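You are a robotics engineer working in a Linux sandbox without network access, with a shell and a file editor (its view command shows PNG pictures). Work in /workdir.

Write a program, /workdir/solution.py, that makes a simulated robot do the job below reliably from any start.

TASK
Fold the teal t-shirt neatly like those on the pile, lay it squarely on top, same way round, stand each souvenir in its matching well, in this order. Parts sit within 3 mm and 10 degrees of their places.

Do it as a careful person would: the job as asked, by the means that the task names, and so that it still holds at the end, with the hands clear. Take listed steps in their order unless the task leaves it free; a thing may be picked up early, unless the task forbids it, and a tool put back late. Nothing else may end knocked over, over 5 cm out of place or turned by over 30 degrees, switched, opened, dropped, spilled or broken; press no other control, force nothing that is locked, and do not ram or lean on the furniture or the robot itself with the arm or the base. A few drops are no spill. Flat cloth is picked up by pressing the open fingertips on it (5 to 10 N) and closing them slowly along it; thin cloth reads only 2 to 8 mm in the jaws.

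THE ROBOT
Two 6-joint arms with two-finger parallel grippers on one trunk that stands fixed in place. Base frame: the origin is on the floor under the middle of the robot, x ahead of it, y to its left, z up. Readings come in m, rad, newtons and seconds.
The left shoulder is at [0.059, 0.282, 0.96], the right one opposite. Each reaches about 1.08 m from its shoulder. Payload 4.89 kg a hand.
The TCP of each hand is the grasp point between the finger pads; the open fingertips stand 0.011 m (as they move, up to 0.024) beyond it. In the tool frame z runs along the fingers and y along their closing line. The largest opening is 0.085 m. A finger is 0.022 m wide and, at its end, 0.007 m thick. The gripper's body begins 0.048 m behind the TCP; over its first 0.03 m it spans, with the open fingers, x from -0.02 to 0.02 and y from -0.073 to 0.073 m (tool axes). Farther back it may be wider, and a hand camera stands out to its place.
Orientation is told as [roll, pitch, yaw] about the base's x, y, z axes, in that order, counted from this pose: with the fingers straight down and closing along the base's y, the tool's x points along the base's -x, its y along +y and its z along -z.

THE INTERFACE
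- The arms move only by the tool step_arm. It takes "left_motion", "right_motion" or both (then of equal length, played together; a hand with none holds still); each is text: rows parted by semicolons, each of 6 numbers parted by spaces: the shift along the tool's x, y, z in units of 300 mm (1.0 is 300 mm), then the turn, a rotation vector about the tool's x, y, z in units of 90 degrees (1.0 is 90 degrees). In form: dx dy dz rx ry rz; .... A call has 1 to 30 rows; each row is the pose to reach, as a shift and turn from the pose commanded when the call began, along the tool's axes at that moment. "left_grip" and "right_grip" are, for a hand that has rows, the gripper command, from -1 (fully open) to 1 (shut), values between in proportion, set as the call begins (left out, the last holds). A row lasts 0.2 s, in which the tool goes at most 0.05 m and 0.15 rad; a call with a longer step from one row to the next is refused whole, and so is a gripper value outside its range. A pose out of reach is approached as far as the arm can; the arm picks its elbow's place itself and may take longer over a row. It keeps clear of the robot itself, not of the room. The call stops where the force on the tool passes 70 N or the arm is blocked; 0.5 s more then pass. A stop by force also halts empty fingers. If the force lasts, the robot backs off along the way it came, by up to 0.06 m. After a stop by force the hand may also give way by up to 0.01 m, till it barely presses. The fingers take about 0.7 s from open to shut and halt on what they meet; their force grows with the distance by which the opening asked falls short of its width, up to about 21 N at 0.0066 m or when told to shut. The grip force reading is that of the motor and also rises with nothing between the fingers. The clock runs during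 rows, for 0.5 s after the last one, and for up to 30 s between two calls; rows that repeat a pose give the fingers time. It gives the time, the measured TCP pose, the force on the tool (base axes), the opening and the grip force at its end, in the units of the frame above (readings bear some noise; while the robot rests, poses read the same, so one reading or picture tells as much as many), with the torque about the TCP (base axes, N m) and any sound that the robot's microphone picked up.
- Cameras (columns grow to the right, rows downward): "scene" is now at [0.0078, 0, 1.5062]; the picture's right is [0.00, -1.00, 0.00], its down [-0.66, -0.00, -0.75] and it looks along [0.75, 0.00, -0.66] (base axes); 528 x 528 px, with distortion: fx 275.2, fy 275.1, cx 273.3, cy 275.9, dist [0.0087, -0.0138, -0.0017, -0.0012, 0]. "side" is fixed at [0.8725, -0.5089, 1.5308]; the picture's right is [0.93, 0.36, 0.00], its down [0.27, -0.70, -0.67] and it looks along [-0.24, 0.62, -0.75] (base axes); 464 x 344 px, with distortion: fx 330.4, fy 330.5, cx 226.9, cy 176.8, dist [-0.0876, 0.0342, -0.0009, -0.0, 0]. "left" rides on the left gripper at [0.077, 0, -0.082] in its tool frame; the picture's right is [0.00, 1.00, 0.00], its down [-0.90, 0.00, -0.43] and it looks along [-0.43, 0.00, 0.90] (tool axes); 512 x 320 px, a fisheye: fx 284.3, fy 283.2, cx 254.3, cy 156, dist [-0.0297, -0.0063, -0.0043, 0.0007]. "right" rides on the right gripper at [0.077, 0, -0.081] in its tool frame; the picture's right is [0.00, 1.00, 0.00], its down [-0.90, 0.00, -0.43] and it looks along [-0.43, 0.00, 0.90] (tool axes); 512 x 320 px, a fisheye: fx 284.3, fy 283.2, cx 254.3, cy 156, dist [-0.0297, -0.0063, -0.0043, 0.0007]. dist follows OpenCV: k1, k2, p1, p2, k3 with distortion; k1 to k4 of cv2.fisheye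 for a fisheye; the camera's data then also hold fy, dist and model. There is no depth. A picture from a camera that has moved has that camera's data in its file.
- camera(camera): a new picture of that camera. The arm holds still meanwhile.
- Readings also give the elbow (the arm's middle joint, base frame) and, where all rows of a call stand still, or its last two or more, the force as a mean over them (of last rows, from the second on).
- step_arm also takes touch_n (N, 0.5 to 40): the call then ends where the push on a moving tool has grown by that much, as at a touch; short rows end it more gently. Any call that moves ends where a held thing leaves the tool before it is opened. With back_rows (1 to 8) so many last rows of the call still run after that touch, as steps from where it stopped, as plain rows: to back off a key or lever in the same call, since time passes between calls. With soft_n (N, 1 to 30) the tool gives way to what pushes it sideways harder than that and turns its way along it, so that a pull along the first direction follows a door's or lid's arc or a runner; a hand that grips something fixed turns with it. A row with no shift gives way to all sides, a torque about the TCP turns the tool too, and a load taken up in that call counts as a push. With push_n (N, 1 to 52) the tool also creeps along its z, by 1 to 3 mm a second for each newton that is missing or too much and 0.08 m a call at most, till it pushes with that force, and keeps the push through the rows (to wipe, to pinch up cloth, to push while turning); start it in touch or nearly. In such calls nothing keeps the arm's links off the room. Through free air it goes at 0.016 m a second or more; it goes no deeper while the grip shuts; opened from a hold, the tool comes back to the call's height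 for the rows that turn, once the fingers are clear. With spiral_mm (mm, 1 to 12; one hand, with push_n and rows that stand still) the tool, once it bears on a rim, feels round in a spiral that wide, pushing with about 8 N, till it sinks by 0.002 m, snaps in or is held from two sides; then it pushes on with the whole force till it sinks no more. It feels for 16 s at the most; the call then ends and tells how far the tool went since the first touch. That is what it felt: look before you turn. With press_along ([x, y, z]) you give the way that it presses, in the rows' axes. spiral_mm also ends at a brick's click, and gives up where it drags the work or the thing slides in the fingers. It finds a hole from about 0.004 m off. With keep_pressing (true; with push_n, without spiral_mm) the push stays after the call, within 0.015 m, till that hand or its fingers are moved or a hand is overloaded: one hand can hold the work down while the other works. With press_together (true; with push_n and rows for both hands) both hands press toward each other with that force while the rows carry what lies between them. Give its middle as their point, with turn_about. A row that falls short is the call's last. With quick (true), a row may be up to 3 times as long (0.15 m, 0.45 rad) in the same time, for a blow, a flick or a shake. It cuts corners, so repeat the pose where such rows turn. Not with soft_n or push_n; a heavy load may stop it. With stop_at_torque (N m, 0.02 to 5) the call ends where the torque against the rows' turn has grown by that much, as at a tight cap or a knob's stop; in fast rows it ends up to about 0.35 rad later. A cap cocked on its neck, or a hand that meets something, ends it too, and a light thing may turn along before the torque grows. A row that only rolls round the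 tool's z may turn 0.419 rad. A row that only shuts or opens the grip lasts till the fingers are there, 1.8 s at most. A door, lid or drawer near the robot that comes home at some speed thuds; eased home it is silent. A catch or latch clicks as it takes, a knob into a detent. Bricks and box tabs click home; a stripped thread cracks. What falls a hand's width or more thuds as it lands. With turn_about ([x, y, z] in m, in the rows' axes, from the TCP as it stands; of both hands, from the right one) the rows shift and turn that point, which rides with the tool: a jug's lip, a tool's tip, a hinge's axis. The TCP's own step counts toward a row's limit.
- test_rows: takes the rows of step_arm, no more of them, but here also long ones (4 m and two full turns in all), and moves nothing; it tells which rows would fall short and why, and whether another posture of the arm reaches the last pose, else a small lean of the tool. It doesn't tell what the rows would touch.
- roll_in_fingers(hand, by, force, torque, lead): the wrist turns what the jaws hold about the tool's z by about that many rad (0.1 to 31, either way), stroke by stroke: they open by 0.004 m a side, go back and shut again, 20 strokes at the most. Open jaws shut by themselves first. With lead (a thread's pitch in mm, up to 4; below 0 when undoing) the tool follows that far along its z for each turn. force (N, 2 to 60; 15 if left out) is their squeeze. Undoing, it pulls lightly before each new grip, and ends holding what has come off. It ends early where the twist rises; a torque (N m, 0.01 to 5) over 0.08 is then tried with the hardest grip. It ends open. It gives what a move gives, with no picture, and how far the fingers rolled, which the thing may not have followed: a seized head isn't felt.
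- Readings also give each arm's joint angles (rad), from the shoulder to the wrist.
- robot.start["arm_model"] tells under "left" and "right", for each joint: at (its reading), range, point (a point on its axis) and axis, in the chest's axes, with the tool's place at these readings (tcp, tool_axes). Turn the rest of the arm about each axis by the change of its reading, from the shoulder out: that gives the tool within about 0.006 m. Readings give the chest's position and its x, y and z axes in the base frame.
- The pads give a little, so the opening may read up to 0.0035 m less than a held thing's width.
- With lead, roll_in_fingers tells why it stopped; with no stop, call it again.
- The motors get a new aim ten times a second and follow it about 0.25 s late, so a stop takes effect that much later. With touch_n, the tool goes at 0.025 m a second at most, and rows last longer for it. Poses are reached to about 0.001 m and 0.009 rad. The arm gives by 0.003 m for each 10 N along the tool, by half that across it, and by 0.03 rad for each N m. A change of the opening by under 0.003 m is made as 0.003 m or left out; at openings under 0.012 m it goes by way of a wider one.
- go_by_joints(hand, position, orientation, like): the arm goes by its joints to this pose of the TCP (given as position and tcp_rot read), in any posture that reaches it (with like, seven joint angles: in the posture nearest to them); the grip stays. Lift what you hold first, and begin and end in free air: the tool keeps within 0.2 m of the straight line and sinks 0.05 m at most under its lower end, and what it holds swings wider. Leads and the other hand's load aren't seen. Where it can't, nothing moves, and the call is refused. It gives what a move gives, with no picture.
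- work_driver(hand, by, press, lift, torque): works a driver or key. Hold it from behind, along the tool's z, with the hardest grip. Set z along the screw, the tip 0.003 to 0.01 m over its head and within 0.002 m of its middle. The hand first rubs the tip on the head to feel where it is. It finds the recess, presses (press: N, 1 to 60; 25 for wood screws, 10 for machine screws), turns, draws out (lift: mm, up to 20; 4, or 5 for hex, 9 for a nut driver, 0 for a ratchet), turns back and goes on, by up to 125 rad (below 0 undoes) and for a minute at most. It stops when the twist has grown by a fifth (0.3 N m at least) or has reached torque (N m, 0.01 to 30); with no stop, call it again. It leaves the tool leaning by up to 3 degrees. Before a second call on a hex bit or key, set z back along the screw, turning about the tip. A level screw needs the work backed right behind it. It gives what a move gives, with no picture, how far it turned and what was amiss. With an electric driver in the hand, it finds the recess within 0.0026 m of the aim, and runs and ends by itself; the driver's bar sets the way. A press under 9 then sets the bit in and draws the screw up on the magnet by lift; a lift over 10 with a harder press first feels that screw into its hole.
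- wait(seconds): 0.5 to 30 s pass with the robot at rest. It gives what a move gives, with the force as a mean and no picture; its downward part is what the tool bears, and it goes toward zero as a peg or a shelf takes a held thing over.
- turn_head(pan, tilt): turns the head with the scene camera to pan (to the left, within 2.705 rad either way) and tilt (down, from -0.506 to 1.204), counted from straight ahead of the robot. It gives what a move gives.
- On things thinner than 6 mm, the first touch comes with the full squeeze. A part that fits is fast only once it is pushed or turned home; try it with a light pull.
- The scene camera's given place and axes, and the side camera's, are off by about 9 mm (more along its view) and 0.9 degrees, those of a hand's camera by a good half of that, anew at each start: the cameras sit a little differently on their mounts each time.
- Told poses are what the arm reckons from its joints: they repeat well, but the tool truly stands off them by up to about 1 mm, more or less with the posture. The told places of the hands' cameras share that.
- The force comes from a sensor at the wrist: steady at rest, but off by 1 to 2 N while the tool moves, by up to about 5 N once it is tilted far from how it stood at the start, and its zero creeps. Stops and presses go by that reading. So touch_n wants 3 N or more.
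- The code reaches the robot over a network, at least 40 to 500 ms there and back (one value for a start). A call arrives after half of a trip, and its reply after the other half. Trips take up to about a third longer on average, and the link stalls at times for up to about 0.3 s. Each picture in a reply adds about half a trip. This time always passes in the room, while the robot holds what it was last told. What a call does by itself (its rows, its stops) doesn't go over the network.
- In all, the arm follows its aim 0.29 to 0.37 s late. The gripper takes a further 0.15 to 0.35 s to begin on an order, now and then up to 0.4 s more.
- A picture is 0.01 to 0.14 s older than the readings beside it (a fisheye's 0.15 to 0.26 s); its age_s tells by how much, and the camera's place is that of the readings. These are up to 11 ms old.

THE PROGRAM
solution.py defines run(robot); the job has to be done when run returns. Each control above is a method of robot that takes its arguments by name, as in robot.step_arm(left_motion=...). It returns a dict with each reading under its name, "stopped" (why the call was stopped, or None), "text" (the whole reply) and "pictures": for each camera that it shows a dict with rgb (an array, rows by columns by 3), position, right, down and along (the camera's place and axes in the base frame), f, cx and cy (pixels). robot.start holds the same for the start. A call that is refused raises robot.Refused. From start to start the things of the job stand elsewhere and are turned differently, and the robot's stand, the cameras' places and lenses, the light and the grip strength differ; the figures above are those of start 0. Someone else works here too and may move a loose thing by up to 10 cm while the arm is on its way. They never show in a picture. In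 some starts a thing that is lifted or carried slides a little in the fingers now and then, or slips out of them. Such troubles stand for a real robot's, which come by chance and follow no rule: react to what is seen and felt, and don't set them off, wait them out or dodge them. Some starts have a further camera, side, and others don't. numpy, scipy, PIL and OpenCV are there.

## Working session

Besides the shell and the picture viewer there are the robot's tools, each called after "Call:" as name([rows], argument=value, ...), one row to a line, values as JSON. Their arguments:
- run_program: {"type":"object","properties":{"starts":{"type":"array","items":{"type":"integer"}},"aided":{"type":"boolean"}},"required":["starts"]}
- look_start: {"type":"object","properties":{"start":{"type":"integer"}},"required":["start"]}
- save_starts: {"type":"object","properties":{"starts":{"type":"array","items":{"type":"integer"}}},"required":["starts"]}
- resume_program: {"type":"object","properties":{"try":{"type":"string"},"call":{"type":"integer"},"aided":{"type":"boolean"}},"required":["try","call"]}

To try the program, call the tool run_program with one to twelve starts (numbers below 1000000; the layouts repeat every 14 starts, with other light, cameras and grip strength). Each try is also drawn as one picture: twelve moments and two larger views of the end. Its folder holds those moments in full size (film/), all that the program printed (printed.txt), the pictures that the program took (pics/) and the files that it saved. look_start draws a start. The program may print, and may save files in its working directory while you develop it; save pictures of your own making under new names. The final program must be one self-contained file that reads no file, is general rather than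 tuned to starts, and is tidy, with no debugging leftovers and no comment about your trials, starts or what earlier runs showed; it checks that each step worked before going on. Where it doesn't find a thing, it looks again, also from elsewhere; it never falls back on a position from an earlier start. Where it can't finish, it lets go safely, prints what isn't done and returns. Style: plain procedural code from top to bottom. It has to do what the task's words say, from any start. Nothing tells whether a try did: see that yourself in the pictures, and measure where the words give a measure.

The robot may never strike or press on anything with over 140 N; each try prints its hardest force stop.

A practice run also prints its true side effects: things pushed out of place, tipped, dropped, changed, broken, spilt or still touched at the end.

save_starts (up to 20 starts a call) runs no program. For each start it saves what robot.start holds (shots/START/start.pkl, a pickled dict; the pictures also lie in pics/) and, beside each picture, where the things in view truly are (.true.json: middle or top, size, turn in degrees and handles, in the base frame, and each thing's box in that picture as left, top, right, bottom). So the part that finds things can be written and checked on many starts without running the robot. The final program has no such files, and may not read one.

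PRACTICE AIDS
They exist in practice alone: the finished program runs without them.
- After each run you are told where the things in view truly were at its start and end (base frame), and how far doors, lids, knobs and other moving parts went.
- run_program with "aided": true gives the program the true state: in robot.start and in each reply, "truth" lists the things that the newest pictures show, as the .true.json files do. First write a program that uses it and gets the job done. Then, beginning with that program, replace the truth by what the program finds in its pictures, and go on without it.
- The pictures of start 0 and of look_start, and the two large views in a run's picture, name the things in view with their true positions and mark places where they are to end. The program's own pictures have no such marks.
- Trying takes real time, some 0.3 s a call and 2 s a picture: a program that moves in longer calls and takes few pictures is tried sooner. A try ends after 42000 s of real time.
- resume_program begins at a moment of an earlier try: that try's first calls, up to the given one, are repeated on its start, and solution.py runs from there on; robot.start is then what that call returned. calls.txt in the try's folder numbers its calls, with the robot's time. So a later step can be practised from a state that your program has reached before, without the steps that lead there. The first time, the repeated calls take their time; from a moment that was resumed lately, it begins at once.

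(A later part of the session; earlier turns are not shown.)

```bash
cd /workdir && cat src/c_things.py src/e_pile.py src/h_job.py src/z_dev.py
```

```text
# ---------------------------------------------------------------- the stand and the souvenirs

def block(x, y, *heights):
    return [(a * x / 2, b * y / 2, z) for z in heights for a in (-1, 1) for b in (-1, 1)]


def turned(*rings):
    return [(r * np.cos(a), r * np.sin(a), z) for r, z in rings for a in np.arange(16) * np.pi / 8]


STAND_SIZE, STAND_TOP, WELL_DEPTH = (0.096, 0.144), TABLE + 0.014, 0.006
UPRIGHT = np.eye(3)

# shape: corners of the hull, from the middle of the foot. widths: across x and y, or one for a round part.
# grip: height of the fingertips. well, hole: middle and size in the stand. falls: how it lies when toppled.
SOUVENIRS = {
    'house': dict(shape=block(0.036, 0.024, 0, 0.0225) + block(0.036, 0, 0.036), widths=(0.036, 0.024), grip=0.012,
                  well=(0, 0), hole=(0.0375, 0.0255), falls=[(1.571, 0, 0), (0, 1.571, 0)]),
    'cube': dict(shape=block(0.023, 0.023, 0, 0.025) + block(0.025, 0.025, 0.001, 0.024), widths=(0.025, 0.025),
                 grip=0.012, well=(0.0225, 0.045), hole=(0.0265, 0.0265), falls=[]),
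    'vase': dict(shape=turned((0.010, 0), (0.013, 0.015), (0.013, 0.020), (0.009, 0.046)), widths=(0.026,),
                 grip=0.012, well=(0.0225, -0.045), hole=(0.0215,), falls=[(1.571, 0, 0)]),
    'pawn': dict(shape=turned((0.0135, 0), (0.0135, 0.005), (0.0105, 0.037), (0.006, 0.0405), (0, 0.044)),
                 widths=(0.020,), grip=0.024, well=(-0.0225, 0.045), hole=(0.0295,), falls=[(1.68, 0, 0)]),
    'tower': dict(shape=block(0.016, 0.016, 0, 0.040) + block(0, 0, 0.054), widths=(0.016, 0.016), grip=0.022,
                  well=(-0.0225, -0.045), hole=(0.0175, 0.0175), falls=[(1.571, 0, 0)]),
}


def placed(points, where, z):
    """Points of a thing's own frame with the thing at (x, y, yaw) and the height z."""
    return np.asarray(points, float) @ spin(UP * where[2]).T + level(where, z)


def well_rims(names):
    """Points round the rims of these souvenirs' wells, and points a little onward, in the stand's frame."""
    points, onward = [], []
    for part in (SOUVENIRS[name] for name in names):
        for k in range(16):
            angle = k * np.pi / 8 if len(part['hole']) == 1 else k // 4 * np.pi / 2
            out, along = heading(angle), heading(angle - np.pi / 2)
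            if len(part['hole']) == 1:
                point = out * part['hole'][0] / 2
            else:
                point = (out + along * (k % 4 - 1.5) * 0.45) * vec(*part['hole'], 0) / 2
            points.append(point + vec(*part['well'], 0))
            onward.append(points[-1] + along * 0.001)
    return np.array(points), np.array(onward)


def top_view(picture, image, box, step, z):
    """An image as it lies on the level plane z, and the places of the cells. box is (x0, x1, y0, y1)."""
    xs, ys = np.arange(box[0], box[1], step), np.arange(box[2], box[3], step)
    places = np.stack(np.broadcast_arrays(xs[:, None], ys[None], z), -1)
    return sample(image, project(picture, places)), places


def fit_stand(picture, guess):
    """The stand's (x, y, yaw) near a guess, by the rims of its empty wells, and the names of the wells that fit."""
    def rims(names):
        points = well_rims(names)
        return lambda where: [project(picture, placed(p, where, STAND_TOP)) for p in points]

    names = [name for name in SOUVENIRS if name not in state['seated']]
    outline, points = rims(names), well_rims(names)[0]
    side = 1.5 * normals_of(*outline(guess))
    turns = (-0.08, -0.04, 0, 0.04, 0.08) if len(names) > 2 else (0,)
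    trials = guess + np.array(list(product(np.arange(-7, 8) * 0.0016, np.arange(-7, 8) * 0.0016, turns)))
    pixels = project(picture, np.array([placed(points, where, STAND_TOP) for where in trials]))
    contrast = np.clip(sample(picture['light'], pixels + side) - sample(picture['light'], pixels - side), -0.15, 0.15)
    where = trials[contrast.sum(axis=1).argmax()]
    for least in (0.6, 0.75):
        if names:
            where, on_edge = edge_fit(picture['light'], rims(names), where, vec(*where[:2], where[2] if names[1:] else guess[2]),
                                      vec(0.005, 0.005, 0.01), (3, 2, 1.5), 0.04)
            names = [name for name, share in zip(names, on_edge.reshape(-1, 16).mean(axis=1)) if share >= least]
    return where, names


def find_stand(picture):
    """The stand's (x, y, yaw), or None."""
    wood = (picture['red'] > 0.06) & (picture['red'] < 0.27) & (np.abs(picture['blue'] - 0.05) < 0.2)
    view, places = top_view(picture, wood & (picture['light'] > -0.8), (0.55, 1.25, -0.4, 0.7), 0.002, STAND_TOP)
    fits = []
    for patch in blobs(morph(morph(view > 0.5, cv2.MORPH_OPEN, 3), cv2.MORPH_CLOSE, 9), 1200)[:3]:
        middle, size, angle = cv2.minAreaRect(places[patch][:, :2].astype(np.float32))
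        if 0.12 < max(size) < 0.19:
            yaw = np.radians(angle) + (np.pi / 2 if size[0] > size[1] else 0)
            fits += [fit_stand(picture, vec(*middle, yaw + flip)) for flip in (0, np.pi)]
    where, wells = max(fits, key=lambda fit: len(fit[1]), default=(None, []))
    return where if len(wells) >= max(4 - len(state['seated']), 1) else None


def own_fingers(picture):
    """Where a hand camera sees its own fingers, with a margin."""
    dark = morph((picture['light'] < -0.85) & (np.abs(picture['red']) < 0.3), cv2.MORPH_OPEN, 3)
    fingers = sum((patch for patch in blobs(dark, 500) if patch[-1].any()), np.zeros(dark.shape)) > 0
    return morph(fingers, cv2.MORPH_DILATE, 7)


def teal(picture):
    """Where the picture shows the shirts' colour."""
    r, g, b = cv2.split(cv2.GaussianBlur(picture['rgb'].astype(np.float32), (0, 0), 0.7))
    return (r < 0.72 * g - 1) & (r < 0.66 * b + 3) & (b > 0.72 * g) & (picture['blue'] < 0.62 - 0.1 * picture['red']) & (g > 14)


def masks_of(picture, name):
    """Where the picture shows a souvenir's colour; for the white pawn at several levels, to part it from glare."""
    red, blue, light = picture['red'], picture['blue'], picture['light']
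    purple = (blue > 0.3) & (red > 0.03) & (red < 0.12 + 0.4 * blue)
    yellow = (blue < -0.2) & (red > 0.0) & (red < 0.2 - 0.15 * blue)
    if name == 'cube':
        return [yellow]
    if name == 'tower':
        return [purple & ~own_fingers(picture)]
    if name == 'pawn':
        grey = (red < 0.03) & (red > -0.22) & (light > -0.6) & ~morph(own_fingers(picture), cv2.MORPH_DILATE, 7)
        return [grey & (blue > least) for least in (0.15, 0.2, 0.24, 0.28, 0.32)]
    house = morph((red + 0.3 * blue > 0.8) & ~purple, cv2.MORPH_OPEN, 5)
    vase = morph((red > 0.42) & (blue < -0.3) & (red < 0.8) & ~yellow, cv2.MORPH_OPEN, 5)
    far = [cv2.distanceTransform((~core).astype(np.uint8), cv2.DIST_L2, 3) for core in (house, vase)]
    mine, other = far if name == 'house' else far[::-1]
    return [(red > 0.27) & ~purple & ~yellow & (mine < other) & (mine < 45)]


def fit_silhouette(picture, patch, shape, z, yaws):
    """(misfit in m, (x, y, yaw)) of a convex shape on the level z whose silhouette is the patch."""
    ways = np.array([heading(a)[:2] for a in np.arange(24) * np.pi / 12]).T
    pixels = pixels_of(patch)
    reach = (pixels @ ways).max(axis=0)
    middle = on_level(picture, pixels.mean(axis=0), z + np.mean(shape, axis=0)[2])[0]

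    def misses(values):
        return (project(picture, placed(shape, values, z + 0.0014)) @ ways).max(axis=0) + values[3] - reach

    fits = []
    for yaw in yaws:
        guess = vec(middle[0], middle[1], yaw, -0.6)
        values = solve(misses, guess, guess, vec(0.02, 0.02, 1.0, 0.25), max(1.5, np.sqrt(len(pixels)) / 30), 5)
        misfit = np.sqrt(np.mean(misses(values) ** 2) + 0.25 * (values[3] - guess[3]) ** 2)
        fits.append((misfit * np.linalg.norm(middle - picture['position']) / picture['f'], tuple(values[:3])))
    return min(fits)


def resting(name, rest):
    """A souvenir's hull as it rests in the attitude `rest`, and how far that lifts the middle of its foot."""
    shape = np.array(SOUVENIRS[name]['shape']) @ rest.T
    return shape - UP * shape[:, 2].min(), -shape[:, 2].min()


def patches_of(picture, name):
    """The patches in a picture that have a souvenir's colour and about its size."""
    cloth = teal(picture)
    for patch in (p for mask in masks_of(picture, name) for p in blobs(morph(mask, cv2.MORPH_OPEN, 3), 50)[:20]):
        spot = on_level(picture, pixels_of(patch).mean(axis=0), TABLE + 0.02)[0]
        area = patch.sum() * (np.linalg.norm(spot - picture['position']) / picture['f']) ** 2
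        if 0.5 < spot[0] < 1.25 and 0.00018 < area < 0.003 and not at_border(patch):
            rim = morph(patch, cv2.MORPH_DILATE, 15) & ~morph(patch, cv2.MORPH_DILATE, 7)
            paler = np.median(picture['blue'][patch]) - np.median(picture['blue'][rim])
            if cloth[rim].mean() < 0.8 and (name != 'pawn' or paler > 0.13):
                yield patch


def floor_under(picture, patch):
    """The height of what a thing in the picture stands on: the stand or the table."""
    if 'stand' not in state:
        return TABLE
    spot = on_level(picture, pixels_of(patch).mean(axis=0), STAND_TOP + 0.015)[0]
    inside = np.abs((spot - level(state['stand'], 0)) @ spin(UP * state['stand'][2]))[:2] < np.array(STAND_SIZE) / 2
    return STAND_TOP if inside.all() else TABLE


def find_souvenir(picture, name):
    """A souvenir, upright or toppled: dict of where (x, y, yaw), rest, floor and misfit; or None."""
    part, fits = SOUVENIRS[name], []
    period = np.pi if name == 'house' else np.pi / 2 if len(part['widths']) == 2 else 0.1
    was_upright = name not in state or state[name]['rest'] is UPRIGHT
    for patch in patches_of(picture, name):
        floor = floor_under(picture, patch)
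        for rest in [UPRIGHT] + [spin(fall) for fall in part['falls']]:
            yaws = np.arange(0, period, np.pi / 6) if rest is UPRIGHT else np.arange(8) * np.pi / 4
            misfit, where = fit_silhouette(picture, patch, resting(name, rest)[0], floor, yaws)
            misfit += 0.0003 * ((rest is UPRIGHT) != was_upright)
            fits.append(dict(where=vec(*where), rest=rest, floor=floor, misfit=misfit))
            if misfit < 0.0005 and was_upright:
                break
    best = min(fits, key=lambda fit: fit['misfit'], default=None)
    return best if best and best['misfit'] < 0.0022 else None


def well_of(name):
    """(x, y, yaw) of a souvenir's well."""
    stand = state['stand']
    return vec(*placed(vec(*SOUVENIRS[name]['well'], 0), stand, 0)[:2], stand[2])


def looks_seated(picture, name):
    """Whether the picture shows the souvenir where it would be, standing in its well."""
    shape = placed(SOUVENIRS[name]['shape'], well_of(name), STAND_TOP - WELL_DEPTH + 0.0014)
    hull = cv2.convexHull(np.round(project(picture, shape)).astype(np.int32))
    expected = cv2.fillConvexPoly(np.zeros(picture['red'].shape, np.uint8), hull, 1)
    beyond = cv2.distanceTransform(1 - expected, cv2.DIST_L2, 3) * np.linalg.norm(shape[0] - picture['position']) / picture['f']
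    for patch in patches_of(picture, name):
        log('seated?', name, np.percentile(beyond[patch], 98), patch.sum() / max(expected.sum(), 1))  #D
        if np.percentile(beyond[patch], 98) < 0.0035 and patch.sum() > 0.4 * expected.sum():
            return True
    return False


def table_edges(picture):
    """The table's near edge (x) and its left end (y)."""
    bare = (np.abs(picture['red']) < 0.09) & (np.abs(picture['blue']) < 0.2) & (picture['light'] > -0.8)
    view, places = top_view(picture, bare, (0.4, 1.0, -0.3, 0.8), 0.003, TABLE)
    top = blobs(morph(view > 0.5, cv2.MORPH_OPEN, 5), 100)[0]
    near = [places[top[:, j], j, 0].min() for j in range(top.shape[1]) if top[:, j].any() and abs(places[0, j, 1]) < 0.3]
    left = [places[i, top[i], 1].max() for i in range(top.shape[0]) if top[i].any() and 0.62 < places[i, 0, 0] < 0.9]
    return np.median(near), np.percentile(left, 60)



# ---------------------------------------------------------------- the pile

# A folded shirt from its fold to its collar and across. The pile's yaw is the way that the collars point.
FOLDED, PILE_TOP = (0.244, 0.215), TABLE + 0.041
FOLDED_OUTLINE = ((0.108, 0), (0.108, 0.087), (0.083, 0.102), (0, 0.103), (-0.102, 0.092), (-0.112, 0))


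def find_pile(picture):
    """The pile's (x, y, yaw) or None, and whether all of it is in view. The print shows on top, toward the fold."""
    cloth, top = teal(picture), state['top']
    cloth[cloth] = on_level(picture, pixels_of(cloth), TABLE + 0.015)[:, 1] < state['border']
    shape = [(x, side * y, z) for x, y in FOLDED_OUTLINE for side in (-1, 1) for z in (0.02, top - TABLE - 0.01)]
    along, across = np.mgrid[-0.08:0.08:0.003, -0.07:0.07:0.003]
    for patch in blobs(morph(cloth, cv2.MORPH_OPEN, 5), 2500)[:3]:
        misfit, where = fit_silhouette(picture, patch, shape, TABLE, np.arange(8) * np.pi / 4)
        printed = 1 - sample(cloth, project(picture, placed(np.stack([along, across, 0 * along], -1), where, top - 0.01)))
        log('pile fit', misfit, vec(*where), printed.mean(), at_border(patch))  #D
        if 'home' in state and misfit < (0.0055 if top == PILE_TOP else 0.02):
            yaw = state['pile'][2] + wrap(where[2] - state['pile'][2], np.pi / 2)
        elif misfit < 0.0055 and printed.mean() > 0.05:
            quarters = np.round(bearing([(printed * along).sum(), (printed * across).sum()]) / (np.pi / 2))
            yaw = wrap(where[2] + (quarters + 2) * np.pi / 2)
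        else:
            continue
        return vec(*fit_silhouette(picture, patch, shape, TABLE, [yaw])[1]), not at_border(patch)
    return None, False


def look_at_pile():
    """Measure the pile from above its last known place, or else look for it along the table."""
    for place in (state.get('pile', (0.82, -0.6)), (0.75, -0.7), (0.8, -0.35), (0.9, -0.6)):
        for _ in range(3):
            view = looking_at('right', level(place, state['top']), 0.4, aside=0.38)
            travel({'left': rest_pose('left'), 'right': view}, 0.95, {'right': WIDE}, settle=2)
            where, whole = find_pile(photo('right'))
            if where is None:
                break
            state['pile'] = where
            compare('pile')  #D
            if whole and dist(where, place) < 0.07:
                return where
            place = where
    raise Setback('cannot find the pile')


def plan_shove(goal, face):
    """A push on one side of the pile along an arc toward the goal: the pile's way, the tool's and the opening; or None.

    Two fingertips bear on the lowest shirt, off the middle by as much as the arc's slant and turn ask for.
    For more reach they come closer together and the tool leans over sideways.
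    """
    here, half = state['pile'], FOLDED[face % 2] / 2 - 0.011
    turn, facing = wrap(goal[2] - here[2]), here[2] + face * np.pi / 2
    off = wrap(bearing(goal - here) - facing - turn / 2)
    slant = np.clip(off, -0.45, 0.45)
    length = max(dist(here, goal) * np.cos(off - slant) / np.sinc(turn / 2 / np.pi), 0.2 * abs(turn), 0.005)
    aside = -half * np.tan(slant) - 0.0077 * turn / length
    way = np.cumsum([here] + [(heading(facing + slant + turn * (k + 0.5) / 6) * length + UP * turn) / 6 for k in range(6)], axis=0)
    for (gap, roll), side, lean, flip in product(((WIDE, 0), (0.06, 0.07), (0.04, 0.13), (0.025, 0.22), (0.014, 0.35)),
                                                 (1, -1), (0.35, 0.25, 0.15), (0, np.pi)):
        poses = []
        for k, back in [(0, 0.03)] + [(k, 0) for k in range(7)]:
            ahead = heading(facing + turn * k / 6)
            tip = (level(way[k], TABLE + 0.0025 + 0.011 * np.sin(lean) + roll * (gap / 2 + 0.007))
                   - ahead * (half + back + 0.011) + np.cross(UP, ahead) * np.clip(aside, gap / 2 - 0.098, 0.098 - gap / 2))
            poses.append(tips_at(tip, spin(ahead * roll * side) @ down(bearing(ahead) + flip, lean * np.cos(flip)), gap))
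        if all(reachable('right', *pose, 0.808) for pose in poses) and np.ptp([posture('right', *pose)[3] for pose in poses]) < 3:
            return way, poses, gap
    return None


def shove_pile(goals):
    """Push the pile toward the easiest of these (x, y, yaw) and measure it again."""
    here, plans = state['pile'], []
    for (rank, goal), face in product(enumerate(goals), range(4)):
        plan = plan_shove(goal, face) if (goal - here) @ heading(goal[2] + face * np.pi / 2) > -0.01 else None
        if plan and dist(plan[0][-1], goal) < 0.75 * dist(here, goal) + 0.2 * abs(wrap(goal[2] - here[2])):
            plans.append((dist(plan[0][-1], goal) - 0.2 * plan[2] + 0.0005 * rank, len(plans), plan))
    if not plans:
        raise Setback('cannot reach the pile')
    make_way('right')
    way, poses, gap = min(plans)[2]
    steps = 6 if gap > 0.05 else sum(dist(here, place) < 0.09 for place in way[:-1])
    log('shove', here, 'end', way[-1], 'gap', gap, 'steps', steps)  #D
    travel({'right': tipped('right', poses[0][0] + poses[0][1][:, 2] * tip_depth(0) + UP * 0.09, poses[0][1])}, 0.87, {'right': gap})
    if move({'right': poses[0]}, 0.05, touch_n=10) and move({'right': poses[1:steps + 2]}, 0.1, 0.4):
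        state['pile'] = way[steps]
    log('shoved', force('right'))  #D
    move({'right': (aim('right')[0] + unit(poses[steps][0] - poses[steps + 1][0]) * 0.02, aim('right')[1])})
    move({'right': tipped('right', tips('right') + UP * 0.09, aim('right')[1])})
    look_at_pile()
    log('shove error', state['pile'] - way[steps], [(t['centre'], t['yaw']) for t in DEV['last'] if 'folded' in t['name']])  #D


def return_pile():
    """Push the pile back to where it was."""
    for _ in range(7):
        if dist(state['pile'], state['home']) < 0.02 and abs(wrap(state['pile'][2] - state['home'][2])) < 0.17:
            return
        shove_pile([state['home']])
    raise Setback('the pile is not back in its place')


# ---------------------------------------------------------------- the job

def get_ready():
    """Measure the hand cameras, the table and all that is on it."""
    move({hand: (vec(0.66, 0.3 * SIDE[hand], 1.08), down(0, 0.5)) for hand in HANDS}, 0.35, 1.3,
         {hand: WIDE for hand in HANDS}, settle=2)
    for hand in HANDS:
        state['mount'][hand] = mount_error(photo(hand), opening(hand))[0]
    state['near'], state['left'] = table_edges(photo('scene'))
    state['heap'] = np.unique(np.round(cloth_points(look_at_cloth(y=-0.1))[:, :2] / 0.016), axis=0) * 0.016
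    survey([*SOUVENIRS, 'stand'])
    state['stand_home'] = state['stand']


def clear_table():
    """Make room for the shirt: the souvenirs and the stand go to the left."""
    goal = vec(0.93, max(0.355, state['stand'][1]), state['stand'][2])
    clear_lane(goal, 0.29)
    slide_stand(goal, 0.02)


def fold_and_pile(side):
    """Open the shirt out, starting from its tip on this side, fold it and lay it on the pile."""
    tag('rope')  #D
    width = take_hem(side)
    tag('laydown')  #D
    lay_face_down(width)
    tag('sides')  #D
    strip = fold_sides()
    tag('half')  #D
    fold_half(*strip)
    points = cloth_points(look_at_cloth(0.72), z=TABLE + 0.012)
    state['border'] = points[:, 1].min() - 0.01
    tag('fetch')  #D
    fetch_pile()
    tag('lay')  #D
    lay_on_pile(points)
    tag('result')  #D
    look_at_pile()
    views('result')  #D


def trouble_with(step, *arguments):
    """Do a step. Returns why it failed, or None."""
    try:
        step(*arguments)
    except (Setback, state['robot'].Refused) as trouble:
        log('TROUBLE', traceback.format_exc()); print(DEV['tag'], trouble); views('trouble')  #D
        return str(trouble)
    return None


def run(robot):
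    state.update(robot=robot, reading=robot.start, mount={}, table_colour={}, seated=[], heap=[], top=PILE_TOP, border=0.0)
    state['aim'] = {hand: measured(hand) for hand in HANDS}
    variants()  #D
    tag('ready')  #D
    trouble = trouble_with(get_ready)
    if trouble:
        print('Not done: the shirt and the souvenirs;', trouble)
        return
    tag('clear')  #D
    troubles = {'the shirt': trouble_with(clear_table)}
    state['heap'] = []
    if not troubles['the shirt']:
        for side in (1, -1, -1):
            troubles['the shirt'] = trouble_with(fold_and_pile, side)
            if not troubles['the shirt']:
                break
            put_down()
            if 'home' in state:
                break
            if DEV['tag'] != 'rope': break  #D
    if 'home' in state:
        tag('return')  #D
        troubles['the pile'] = trouble_with(return_pile)
    tag('stand')  #D
    troubles['the stand'] = trouble_with(slide_stand, state['stand_home'], 0.006)
    for name in SOUVENIRS:
        tag('seat-' + name)  #D
        troubles['the ' + name] = trouble_with(seat, name)
    travel({hand: rest_pose(hand) for hand in HANDS}, 0.9)
    for what, trouble in troubles.items():
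        if trouble:
            print('Not done:', what + ';', trouble)


# ---------------------------------------------------------------- dev hooks
import pickle, time, traceback
DEV = dict(n=0, tag='', truth={}, t0=time.time())
def log(*a):
    with open('log.txt', 'a') as f: print('[%.1f|%d]' % (state['reading']['t'], time.time() - DEV['t0']), *[np.round(x, 4).tolist() if isinstance(x, (np.ndarray, float, np.floating)) else x for x in a], file=f)
def tag(t):
    DEV['tag'] = t; log('==', t)
def check_reply(r, paths, done):
    keys = ('_mean force', '_position', '_tcp_rot', '_force', '_torque', '_width', '_joint', '_elbow', 'chest', 'head pan', 'joints allow')
    nt = [l for l in r['text'].split('\n') if not (any(k in l[:26] for k in keys) or l.startswith('t: '))]
    for h, p in paths.items():
        e, a = np.linalg.norm(measured(h)[0] - p[-1][0]), angle_between(measured(h)[1], p[-1][1])
        if done and (e > 0.005 or a > 0.04): log('   off', h, e, a, force(h))
    if nt or r['stopped'] or not done: log('   !!', done, (r['stopped'] or '')[:90], [x[:170] for x in nt if x != r['stopped']])
_call = call
def call(control, **arguments):
    r = _call(control, **arguments)
    if control == 'camera':
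        DEV['last'] = r.get('truth') or []
        DEV['truth'].update({(t['name'].split()[-1] if 'folded' not in t['name'] else 'pile'): t for t in DEV['last'][::-1]})
    return r
def keep(camera, picture):
    DEV['n'] += 1
    pickle.dump(dict(picture, truth=DEV['last'], mount=dict(state['mount']), state={k: v for k, v in state['reading'].items() if k not in ('pictures', 'truth', 'text', 'arm_model')}), open('s%03d_%s_%s.pkl' % (DEV['n'], DEV['tag'], camera), 'wb'))
def compare(name):
    t = DEV['truth'].get(name); w = state[name]['where'] if name in SOUVENIRS else state[name]
    extra = ['misfit %.2f' % (state[name]['misfit'] * 1000), '' if state[name]['rest'] is UPRIGHT else 'LYING'] if name in SOUVENIRS else []
    if t and name == 'pile': t = max([x for x in DEV['last'] if 'folded' in x['name']] or [t], key=lambda x: x['centre'][2])
    if t: log('  see', name, w, 'err', np.round((w[:2] - t['centre'][:2]) * 1000, 1), round(float(np.degrees(wrap(w[2] - np.radians(t.get('yaw', 0)), np.pi / 2))), 1), 'tilt', t.get('tilt'), *extra)
    else: log('  see', name, w, *extra)
def inspect(hand, name):
    photo(hand); t, s = DEV['truth'].get(name), DEV['truth'].get('stand')
    if t and s:
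        w = placed(vec(*SOUVENIRS[name]['well'], 0), vec(*s['centre'][:2], np.radians(s['yaw'])), 0)
        log('  true', name, np.array(t['centre']) - w, t.get('yaw'), s['yaw'], 'tilt', t.get('tilt'), 'in tool', measured(hand)[1].T @ (t['centre'] - measured(hand)[0]))
def views(t):
    old = DEV['tag']; DEV['tag'] = old + '-' + t
    photo('scene'); s = DEV['truth'].get('t-shirt') or {}
    if DEV.get('side', True):
        try: photo('side')
        except Exception: DEV['side'] = False
    log('  view', t, {k: v for k, v in s.items() if k in ('own_corners', 'neck', 'size', 'centre', 'top_z', 'lies_open', 'yaw')})
    DEV['tag'] = old
def true_corner(p):
    s = DEV['truth'].get('t-shirt')
    if s and 'own_corners' in s:
        C = np.array(s['own_corners']); i = int(np.argmin(np.hypot(*(C[:, :2] - p[:2]).T))); log('  nearest corner', i, C[i] - p)
```

```bash
cd /workdir && cat src/d_carry.py
```

```text
# ---------------------------------------------------------------- finding and moving rigid things

VIEWPOINTS = [(0.68, 0.22), (0.68, 0.0), (0.86, 0.3), (0.84, 0.05), (0.66, 0.42), (0.68, -0.22), (0.84, -0.2),
              (0.8, 0.5)]


def make_way(hand):
    """Send the other hand to its rest."""
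    other = OTHER[hand]
    if np.linalg.norm(aim(other)[0] - rest_pose(other)[0]) > 0.05:
        travel({other: rest_pose(other)}, 0.9)


def view_from(x, y):
    """A picture of the table from a hand above this place."""
    hand = 'left' if y > -0.1 else 'right'
    make_way(hand)
    spot = vec(x, y, 1.0)
    yaw = 0.5 * outward(hand, spot)
    travel({hand: (spot, down(yaw, max(least_tilt(hand, spot, yaw) or 0, 0.05)))}, 0.9, {hand: WIDE}, settle=2)
    return photo(hand)


def looking_at(hand, point, height, yaw=None, aside=0.3):
    """The steepest pose from which a hand's camera, so high over a point, sees it clear of the fingers."""
    yaw = outward(hand, point) if yaw is None else yaw
    for lean in np.arange(0.2, 1.2, 0.05):
        axes = down(yaw, lean - aside)
        pose = point + (UP - heading(yaw) * np.tan(lean)) * height - axes @ vec(0.077, 0, -0.082), axes
        if reachable(hand, *pose):
            break
    return pose


def survey(names):
    """Look from one place after another till the named souvenirs, or the stand, have been seen."""
    missing = list(names)
    for x, y in VIEWPOINTS:
        picture = view_from(x, y)
        for name in list(missing):
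            found = find_stand(picture) if name == 'stand' else find_souvenir(picture, name)
            if found is not None:
                state[name] = found
                missing.remove(name)
                compare(name)  #D
        if not missing:
            return
    raise Setback('cannot find the ' + ' and the '.join(missing))


def hand_hull(gap):
    """Points on the fingers, the gripper's body and its camera, in tool axes."""
    sections = ((tip_depth(gap), 0.0075, 0.011), (0.005, 0.009, 0.011), (-0.012, 0.014, 0.011), (-0.025, 0.03, 0.015),
                (-0.045, 0.04, 0.02))
    fingers = [(x * half, s * (gap / 2 + y * out), z) for z, out, half in sections
               for s in (-1, 1) for x in (-1, 0, 1) for y in (0, 0.5, 1)]
    body = [(x, y, -0.06) for x in (-0.035, 0, 0.035) for y in (-0.04, 0, 0.04)]
    camera = [(x, y, z) for x, z in ((0.059, -0.07), (0.095, -0.088), (0.082, -0.117), (0.077, -0.079))
              for y in (-0.02, 0, 0.02)]
    return np.array(fingers + body + camera)


def obstacles(skip):
    """What stands on the table, as rows of x, y, yaw, half length, half width and top."""
    rows = [(*state['stand'], STAND_SIZE[0] / 2, STAND_SIZE[1] / 2, STAND_TOP)] if skip != 'stand' else []
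    for name in SOUVENIRS:
        if name != skip:
            shape = resting(name, state[name]['rest'])[0]
            low, high = shape.min(axis=0), shape.max(axis=0)
            middle = placed((low + high) / 2, state[name]['where'], 0)
            rows.append((*middle[:2], state[name]['where'][2], *(high - low)[:2] / 2, state[name]['floor'] + high[2]))
    return np.array(rows + [(x, y, 0, 0.008, 0.008, TABLE + 0.022) for x, y in state['heap']])


def room(points, boxes):
    """How far the points stay clear of the boxes and of the table."""
    x, y = points[:, :1] - boxes[:, 0], points[:, 1:2] - boxes[:, 1]
    cos, sin = np.cos(boxes[:, 2]), np.sin(boxes[:, 2])
    beside = np.maximum(np.abs(x * cos + y * sin) - boxes[:, 3], np.abs(y * cos - x * sin) - boxes[:, 4])
    return min(np.maximum(beside, 2.5 * (points[:, 2:] - boxes[:, 5])).min(), 2.5 * (points[:, 2].min() - TABLE))


def frame_of(name, spot):
    """Origin and axes of a souvenir at a spot."""
    return level(spot['where'], spot['floor'] + resting(name, spot['rest'])[1]), spin(UP * spot['where'][2]) @ spot['rest']


def middle_of(name, spot):
    origin, axes = frame_of(name, spot)
    return origin + axes @ np.mean(SOUVENIRS[name]['shape'], axis=0)


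def carried(pose, before, after):
    """Where a pose gets to when it rides with a frame from `before` to `after`."""
    turn = after[1] @ before[1].T
    return after[0] + turn @ (pose[0] - before[0]), turn @ pose[1]


def grasps(name):
    """Tool poses and widths that take a souvenir between level fingers, the most upright first."""
    part, (origin, axes) = SOUVENIRS[name], frame_of(name, state[name])
    widths = part['widths']
    middle = origin + axes[:, 2] * (part['grip'] + 0.008)
    lowest = state[name]['floor'] + (part['grip'] if state[name]['rest'] is UPRIGHT else 0.003)
    for tilt in (0, 0.15, -0.15, 0.3, -0.3, 0.45, -0.45, 0.6, -0.6, 0.72, -0.72, -0.85, -1.0):
        for k in range(0, 24, 6 if len(widths) == 2 else 1):
            closing, width = axes @ heading(k * np.pi / 12), widths[k // 6 % len(widths)]
            if abs(closing[2]) < 0.05:
                tool = down(bearing(closing) - np.pi / 2, tilt)
                tip = middle + tool[:, 2] * 0.008
                tip[2] = max(tip[2], lowest + 0.011 * abs(np.sin(tilt)))
                yield tips_at(tip, tool, width), width


def backed(pose, length=0.065):
    """The pose drawn back along the fingers."""
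    return pose[0] - pose[1][:, 2] * length, pose[1]


def serves(hand, pose, rise):
    """Whether a hand reaches a pose and so far above it, clear of the table and of the other arm at rest."""
    p, axes = pose
    return SIDE[hand] * p[1] > -0.2 and axes[2, 2] < -0.55 and reachable(hand, p, axes) and reachable(hand, p + UP * rise, axes)


def plan_carry(name, spots):
    """The roomiest and most upright way to take a souvenir to one of the spots (best first), or None."""
    boxes, here, best = obstacles(name), frame_of(name, state[name]), None
    for pick, width in grasps(name):
        tilt = np.arccos(np.clip(-pick[1][2, 2], -1, 1))
        if best and best['score'] > 1.2 - tilt:
            break
        able = [hand for hand in HANDS if serves(hand, pick, 0.03)]
        gap = max(width, 0.028 * (name == 'pawn')) + 0.014
        clear = room(pick[0] + hand_hull(gap) @ pick[1].T, boxes) if able else -1
        for rank, spot in enumerate(spots if clear > -0.012 else []):
            put = carried(pick, here, frame_of(name, spot))
            for hand in able:
                if serves(hand, put, 0.06):
                    least = min(clear, room(put[0] + hand_hull(width + 0.008) @ put[1].T, boxes), 0.006)
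                    rolls = abs(posture(hand, *pick)[3]) + abs(posture(hand, *put)[3])
                    score = 240 * least - tilt - 0.05 * rolls - 0.02 * rank
                    if least > (0.0005 if 'well' in spot else -0.012) and (not best or score > best['score']):
                        best = dict(score=score, hand=hand, pick=pick, put=put, width=width, gap=gap, spot=spot)
            if best and best['spot'] is spot and best['pick'] is pick:
                break
    return best


def free_spots(name, xs, ys, nearest, rest=UPRIGHT, yaws=None):
    """Places on the table with room for a souvenir and the fingers, nearest to a point first."""
    boxes = obstacles(name)
    places = [vec(x, y, TABLE + 0.05) for x in xs for y in ys]
    boxes[:, 5] = 2.0
    places = sorted((p for p in places if room(p[None], boxes) > 0.042), key=lambda p: dist(p, nearest))[:10]
    return [dict(where=vec(p[0], p[1], yaw), rest=rest, floor=TABLE) for p in places
            for yaw in ([state[name]['where'][2]] if yaws is None else yaws)]


def plan_step(name, spots):
    """A carry to the spots, or else one that stands the souvenir up or brings it where both hands reach."""
    now = state[name]
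    plan = plan_carry(name, spots) if now['rest'] is UPRIGHT and now['floor'] == TABLE else None
    middle = np.arange(state['near'] + 0.08, 0.86, 0.025), np.arange(-0.08, 0.36, 0.025)
    turns = np.arange(8) * np.pi / 4
    if now['rest'] is not UPRIGHT:
        plan = plan_carry(name, free_spots(name, *middle, (0.75, 0.15), UPRIGHT, turns))
    if plan is None:
        # A toppled one is laid with its foot away from the robot, so that tilted fingers can stand it up.
        foot = bearing(-now['rest'][:, 2]) if now['rest'] is not UPRIGHT else None
        yaws = now['where'][2] + vec(0.7, -0.7, 0) if foot is None else -foot + vec(0, -0.5, 0.5, -1.2, 1.2)
        plan = plan_carry(name, free_spots(name, *middle, (0.75, 0.05), now['rest'], yaws))
    if plan is None:
        raise Setback('cannot reach the ' + name)
    return plan


def holding(hand, width):
    return abs(opening(hand) - width) < 0.0045


def take(name, plan):
    """Look at a souvenir from close by and grasp it. Returns the tool's pose, or None if that has to be redone."""
    hand, planned = plan['hand'], frame_of(name, state[name])
    make_way(hand)
    travel({hand: backed(plan['pick'])}, 0.84, {hand: plan['gap']}, settle=2)
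    found = find_souvenir(photo(hand), name)
    if found is None:
        relocate(name, hand)
        return None
    if found['misfit'] > 0.0012 > state[name]['misfit'] and dist(middle_of(name, found), middle_of(name, state[name])) < 0.015:
        found = state[name]
    elif len(SOUVENIRS[name]['widths']) == 1 and found['rest'] is UPRIGHT:
        found['where'][2] = state[name]['where'][2]
    elif found['rest'] is UPRIGHT:
        period = np.pi if name == 'house' else np.pi / 2
        found['where'][2] = state[name]['where'][2] + wrap(found['where'][2] - state[name]['where'][2], period)
    state[name] = found
    compare(name)  #D
    seen = frame_of(name, found)
    if np.linalg.norm(seen[0] - planned[0]) > 0.012 or angle_between(seen[1], planned[1]) > 0.35:
        return None
    pick = carried(plan['pick'], planned, seen)
    move({hand: backed(pick, 0.04)}, 0.12)
    if move({hand: pick}, 0.025, touch_n=8):
        grip({hand: 0.0})
        log('took', name, opening(hand), force(hand))  #D
        if holding(hand, plan['width']):
            return pick
    let_go(hand, plan['gap'])
    return None


def let_go(hand, gap):
    """Open the fingers and draw them back."""
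    grip({hand: gap}, 2)
    move({hand: backed(aim(hand))}, 0.2, settle=2)


def bring(hand, name, put, above=0.0):
    """Carry what the hand holds to above a pose, clear of all that stands along the way. Tells if it still holds it."""
    boxes, start, width = obstacles(name), aim(hand), opening(hand)
    way = np.linspace(start[0], put[0], 20)
    passed = [box[5] for box in boxes if min(dist(p, box) for p in way) < 0.06 + np.hypot(box[3], box[4])]
    height = max(passed + [TABLE]) + 0.015 + max(start[0][2] - state[name]['floor'], 0.04)
    travel({hand: raised(hand, put, max(height, put[0][2] + above))}, height, speed=0.22, settle=2)
    return opening(hand) > width - 0.004


def set_down(hand, put):
    """Lower what the hand holds till it bears on something. Returns how far above the pose that was."""
    move({hand: (put[0] + UP * 0.012, put[1])}, 0.12)
    move({hand: (put[0] - UP * 0.005, put[1])}, 0.025, touch_n=4)
    return measured(hand)[0][2] - put[0][2]


def look_at_stand(hand, well=None):
    """Measure the stand anew from where the hand is. Tells whether it was seen, with the named well."""
    picture = photo(hand)
    where, wells = fit_stand(picture, state['stand'])
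    log('stand wells', wells)  #D
    if not (well in wells if well else len(wells) >= max(3 - len(state['seated']), 1)):
        where = find_stand(picture)
    if where is not None:
        where[2] = state['stand'][2] + wrap(where[2] - state['stand'][2])
        state['stand'] = where
        compare('stand')  #D
    for name in state['seated']:
        state[name]['where'] = well_of(name)
    return where is not None


def insert(hand, name, put):
    """Lower a held souvenir into its well, feeling round for the well if it bears on the rim."""
    for _ in range(3):
        before = level(state['stand'], 0), spin(UP * state['stand'][2])
        if not look_at_stand(hand, name):
            return False
        after = level(state['stand'], 0), spin(UP * state['stand'][2])
        put = carried(put, before, after)
        if dist(before[0], after[0]) < 0.01 or not reachable(hand, *put):
            break
        travel({hand: raised(hand, put, aim(hand)[0][2])}, aim(hand)[0][2], speed=0.2, settle=2)
    if not reachable(hand, *put):
        return False
    move({hand: (put[0] + UP * 0.045, put[1])}, 0.15)
    above = set_down(hand, put)
    log('insert', name, 'above', above, force(hand)); inspect(hand, name)  #D
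    if above > 0.003:
        play({hand: [aim(hand)] * 3}, push_n=8, spiral_mm=4, press_along=list(aim(hand)[1].T @ -UP))
        above = measured(hand)[0][2] - put[0][2]
        log('spiral', name, 'above', above, measured(hand)[0] - put[0], force(hand)); inspect(hand, name)  #D
    return above < 0.003


def relocate(name, hand):
    """Find a souvenir again: from where the hand is, from above its last place, or else from all over the table."""
    found = find_souvenir(photo(hand), name)
    if found is None:
        travel({hand: looking_at(hand, level(aim(hand)[0], TABLE), 0.24)}, 0.86, {hand: WIDE}, settle=2)
        found = find_souvenir(photo(hand), name)
    if found is None:
        survey([name])
    else:
        state[name] = found
        compare(name)  #D


def carry(name, spots):
    """One step of a souvenir toward the spots: look, grasp, carry, set down, let go and look again."""
    plan = plan_step(name, spots)
    hand, spot = plan['hand'], plan['spot']
    log('plan', name, hand, plan['score'], 'tilt', [round(np.degrees(np.arccos(min(1, -plan[k][1][2, 2])))) for k in ('pick', 'put')], spot['where'], 'well' in spot)  #D
    pick = take(name, plan)
    if pick is None:
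        return
    put = carried(pick, frame_of(name, state[name]), frame_of(name, spot))
    held = bring(hand, name, put, 0.065 * ('well' in spot))
    inserted = held and 'well' in spot and insert(hand, name, put)
    if held and 'well' in spot and not inserted:
        move({hand: raised(hand, aim(hand), aim(hand)[0][2] + 0.03)}, 0.1)
        held, spot, put = bring(hand, name, pick), state[name], pick
    if not held:
        travel({hand: looking_at(hand, level(aim(hand)[0], TABLE), 0.24)}, 0.86, {hand: WIDE}, settle=2)
    else:
        if not inserted:
            set_down(hand, put)
        let_go(hand, plan['width'] + 0.009)
        state[name] = dict(spot, where=well_of(name) if inserted else spot['where'], misfit=0.002)
    if inserted and not looks_seated(photo(hand), name):
        travel({hand: looking_at(hand, level(well_of(name), STAND_TOP), 0.2)}, 0.86, {hand: WIDE}, settle=2)
        look_at_stand(hand)
        inserted = looks_seated(photo(hand), name)
    if inserted:
        state['seated'].append(name)
    else:
        relocate(name, hand)


def seat(name):
    """Stand a souvenir in its well."""
    for _ in range(7):
        well, count = well_of(name), {'house': 2, 'cube': 4, 'tower': 4}.get(name, 12)
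        yaws = sorted(well[2] + np.arange(count) * 2 * np.pi / count, key=lambda a: abs(wrap(a - state[name]['where'][2])))
        carry(name, [dict(where=vec(*well[:2], yaw), rest=UPRIGHT, floor=STAND_TOP - WELL_DEPTH, well=True) for yaw in yaws])
        if name in state['seated']:
            return
    raise Setback('the %s is not in its well' % name)


def stand_grasp(where, end, yaw, tilt):
    """The tool pose with one finger in the stand's middle well and the other beyond one of its ends."""
    tip = placed(vec(0, end * 0.0425, 0), where, TABLE + 0.0085 + 0.011 * abs(np.sin(tilt)))
    return tips_at(tip, down(where[2] + yaw, tilt), 0.06)


def plan_slide(goal):
    """The hand and the grasp that slide the stand farthest toward the goal, and how far that is."""
    here, boxes, plans = state['stand'], obstacles('stand'), []
    for hand, end, yaw, tilt in product(HANDS, (-1, 1), (0, np.pi), (0, 0.15, -0.15, 0.3, -0.3, 0.45, -0.45)):
        share = -0.1
        for trial in np.linspace(0, 1, 11):
            p, axes = stand_grasp(here + (goal - here) * trial, end, yaw, tilt)
            if not serves(hand, (p, axes), 0.02) or room(p + hand_hull(0.072) @ axes.T, boxes) < 0.003:
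                break
            share = trial
        if share > 0:
            roll = posture(hand, *stand_grasp(here, end, yaw, tilt))[3]
            plans.append((10 * share - abs(tilt) - 0.1 * abs(roll), hand, (end, yaw, tilt), share))
    if not plans:
        raise Setback('cannot reach the stand')
    return max(plans)[1:]


def slide_stand(goal, tolerance):
    """Slide the stand to (x, y, yaw)."""
    for _ in range(6):
        planned = state['stand']
        goal = vec(goal[0], goal[1], planned[2] + wrap(goal[2] - planned[2]))
        if dist(planned, goal) < tolerance and abs(goal[2] - planned[2]) < 10 * tolerance:
            return
        hand, grasp, share = plan_slide(goal)
        log('slide', hand, grasp, share)  #D
        make_way(hand)
        travel({hand: backed(stand_grasp(planned, *grasp), 0.08)}, 0.86, {hand: 0.072}, settle=2)
        if look_at_stand(hand) and dist(state['stand'], planned) < 0.015:
            pick, end = stand_grasp(state['stand'], *grasp), planned + (goal - planned) * share
            move({hand: [backed(pick, 0.04), backed(pick, 0.012)]}, 0.15)
            if move({hand: pick}, 0.025, touch_n=5):
                grip({hand: 0.0})
                log('stand held', opening(hand), force(hand))  #D
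                if holding(hand, 0.059):
                    move({hand: stand_grasp(end, *grasp)}, 0.15, 0.5)
                    state['stand'] = end
            let_go(hand, 0.072)
        if not look_at_stand(hand):
            survey(['stand'])
    raise Setback('the stand will not slide')


def lane_distance(p, a, b):
    """Distance of a point from the stretch between two others."""
    way = np.subtract(b[:2], a[:2])
    share = np.clip(np.subtract(p[:2], a[:2]) @ way / max(way @ way, 1e-9), 0, 1)
    return dist(p, a[:2] + way * share)


def clear_lane(goal, border):
    """Park at the near left every souvenir that is right of the border or in the stand's way to the goal."""
    def in_the_way(p, margin):
        return p[1] < border + margin or lane_distance(p, state['stand'], goal) < 0.11 + margin

    for _ in range(16):
        names = [name for name in SOUVENIRS if in_the_way(state[name]['where'], 0) or state[name]['rest'] is not UPRIGHT]
        if not names:
            return
        name = max(names, key=lambda n: room(level(state[n]['where'], TABLE + 0.02)[None], obstacles(n) + [0, 0, 0, 0, 0, 1]))
        xs, ys = np.arange(state['near'] + 0.05, 1.0, 0.015), np.arange(border + 0.015, state['left'] - 0.04, 0.015)
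        spots = [spot for x in xs for spot in free_spots(name, [x], ys, (x, border)) if not in_the_way(spot['where'], 0.01)]
        carry(name, sorted(spots, key=lambda spot: dist(spot['where'], (state['near'], border + 0.05)))[:12])
    raise Setback('cannot clear the table')
```

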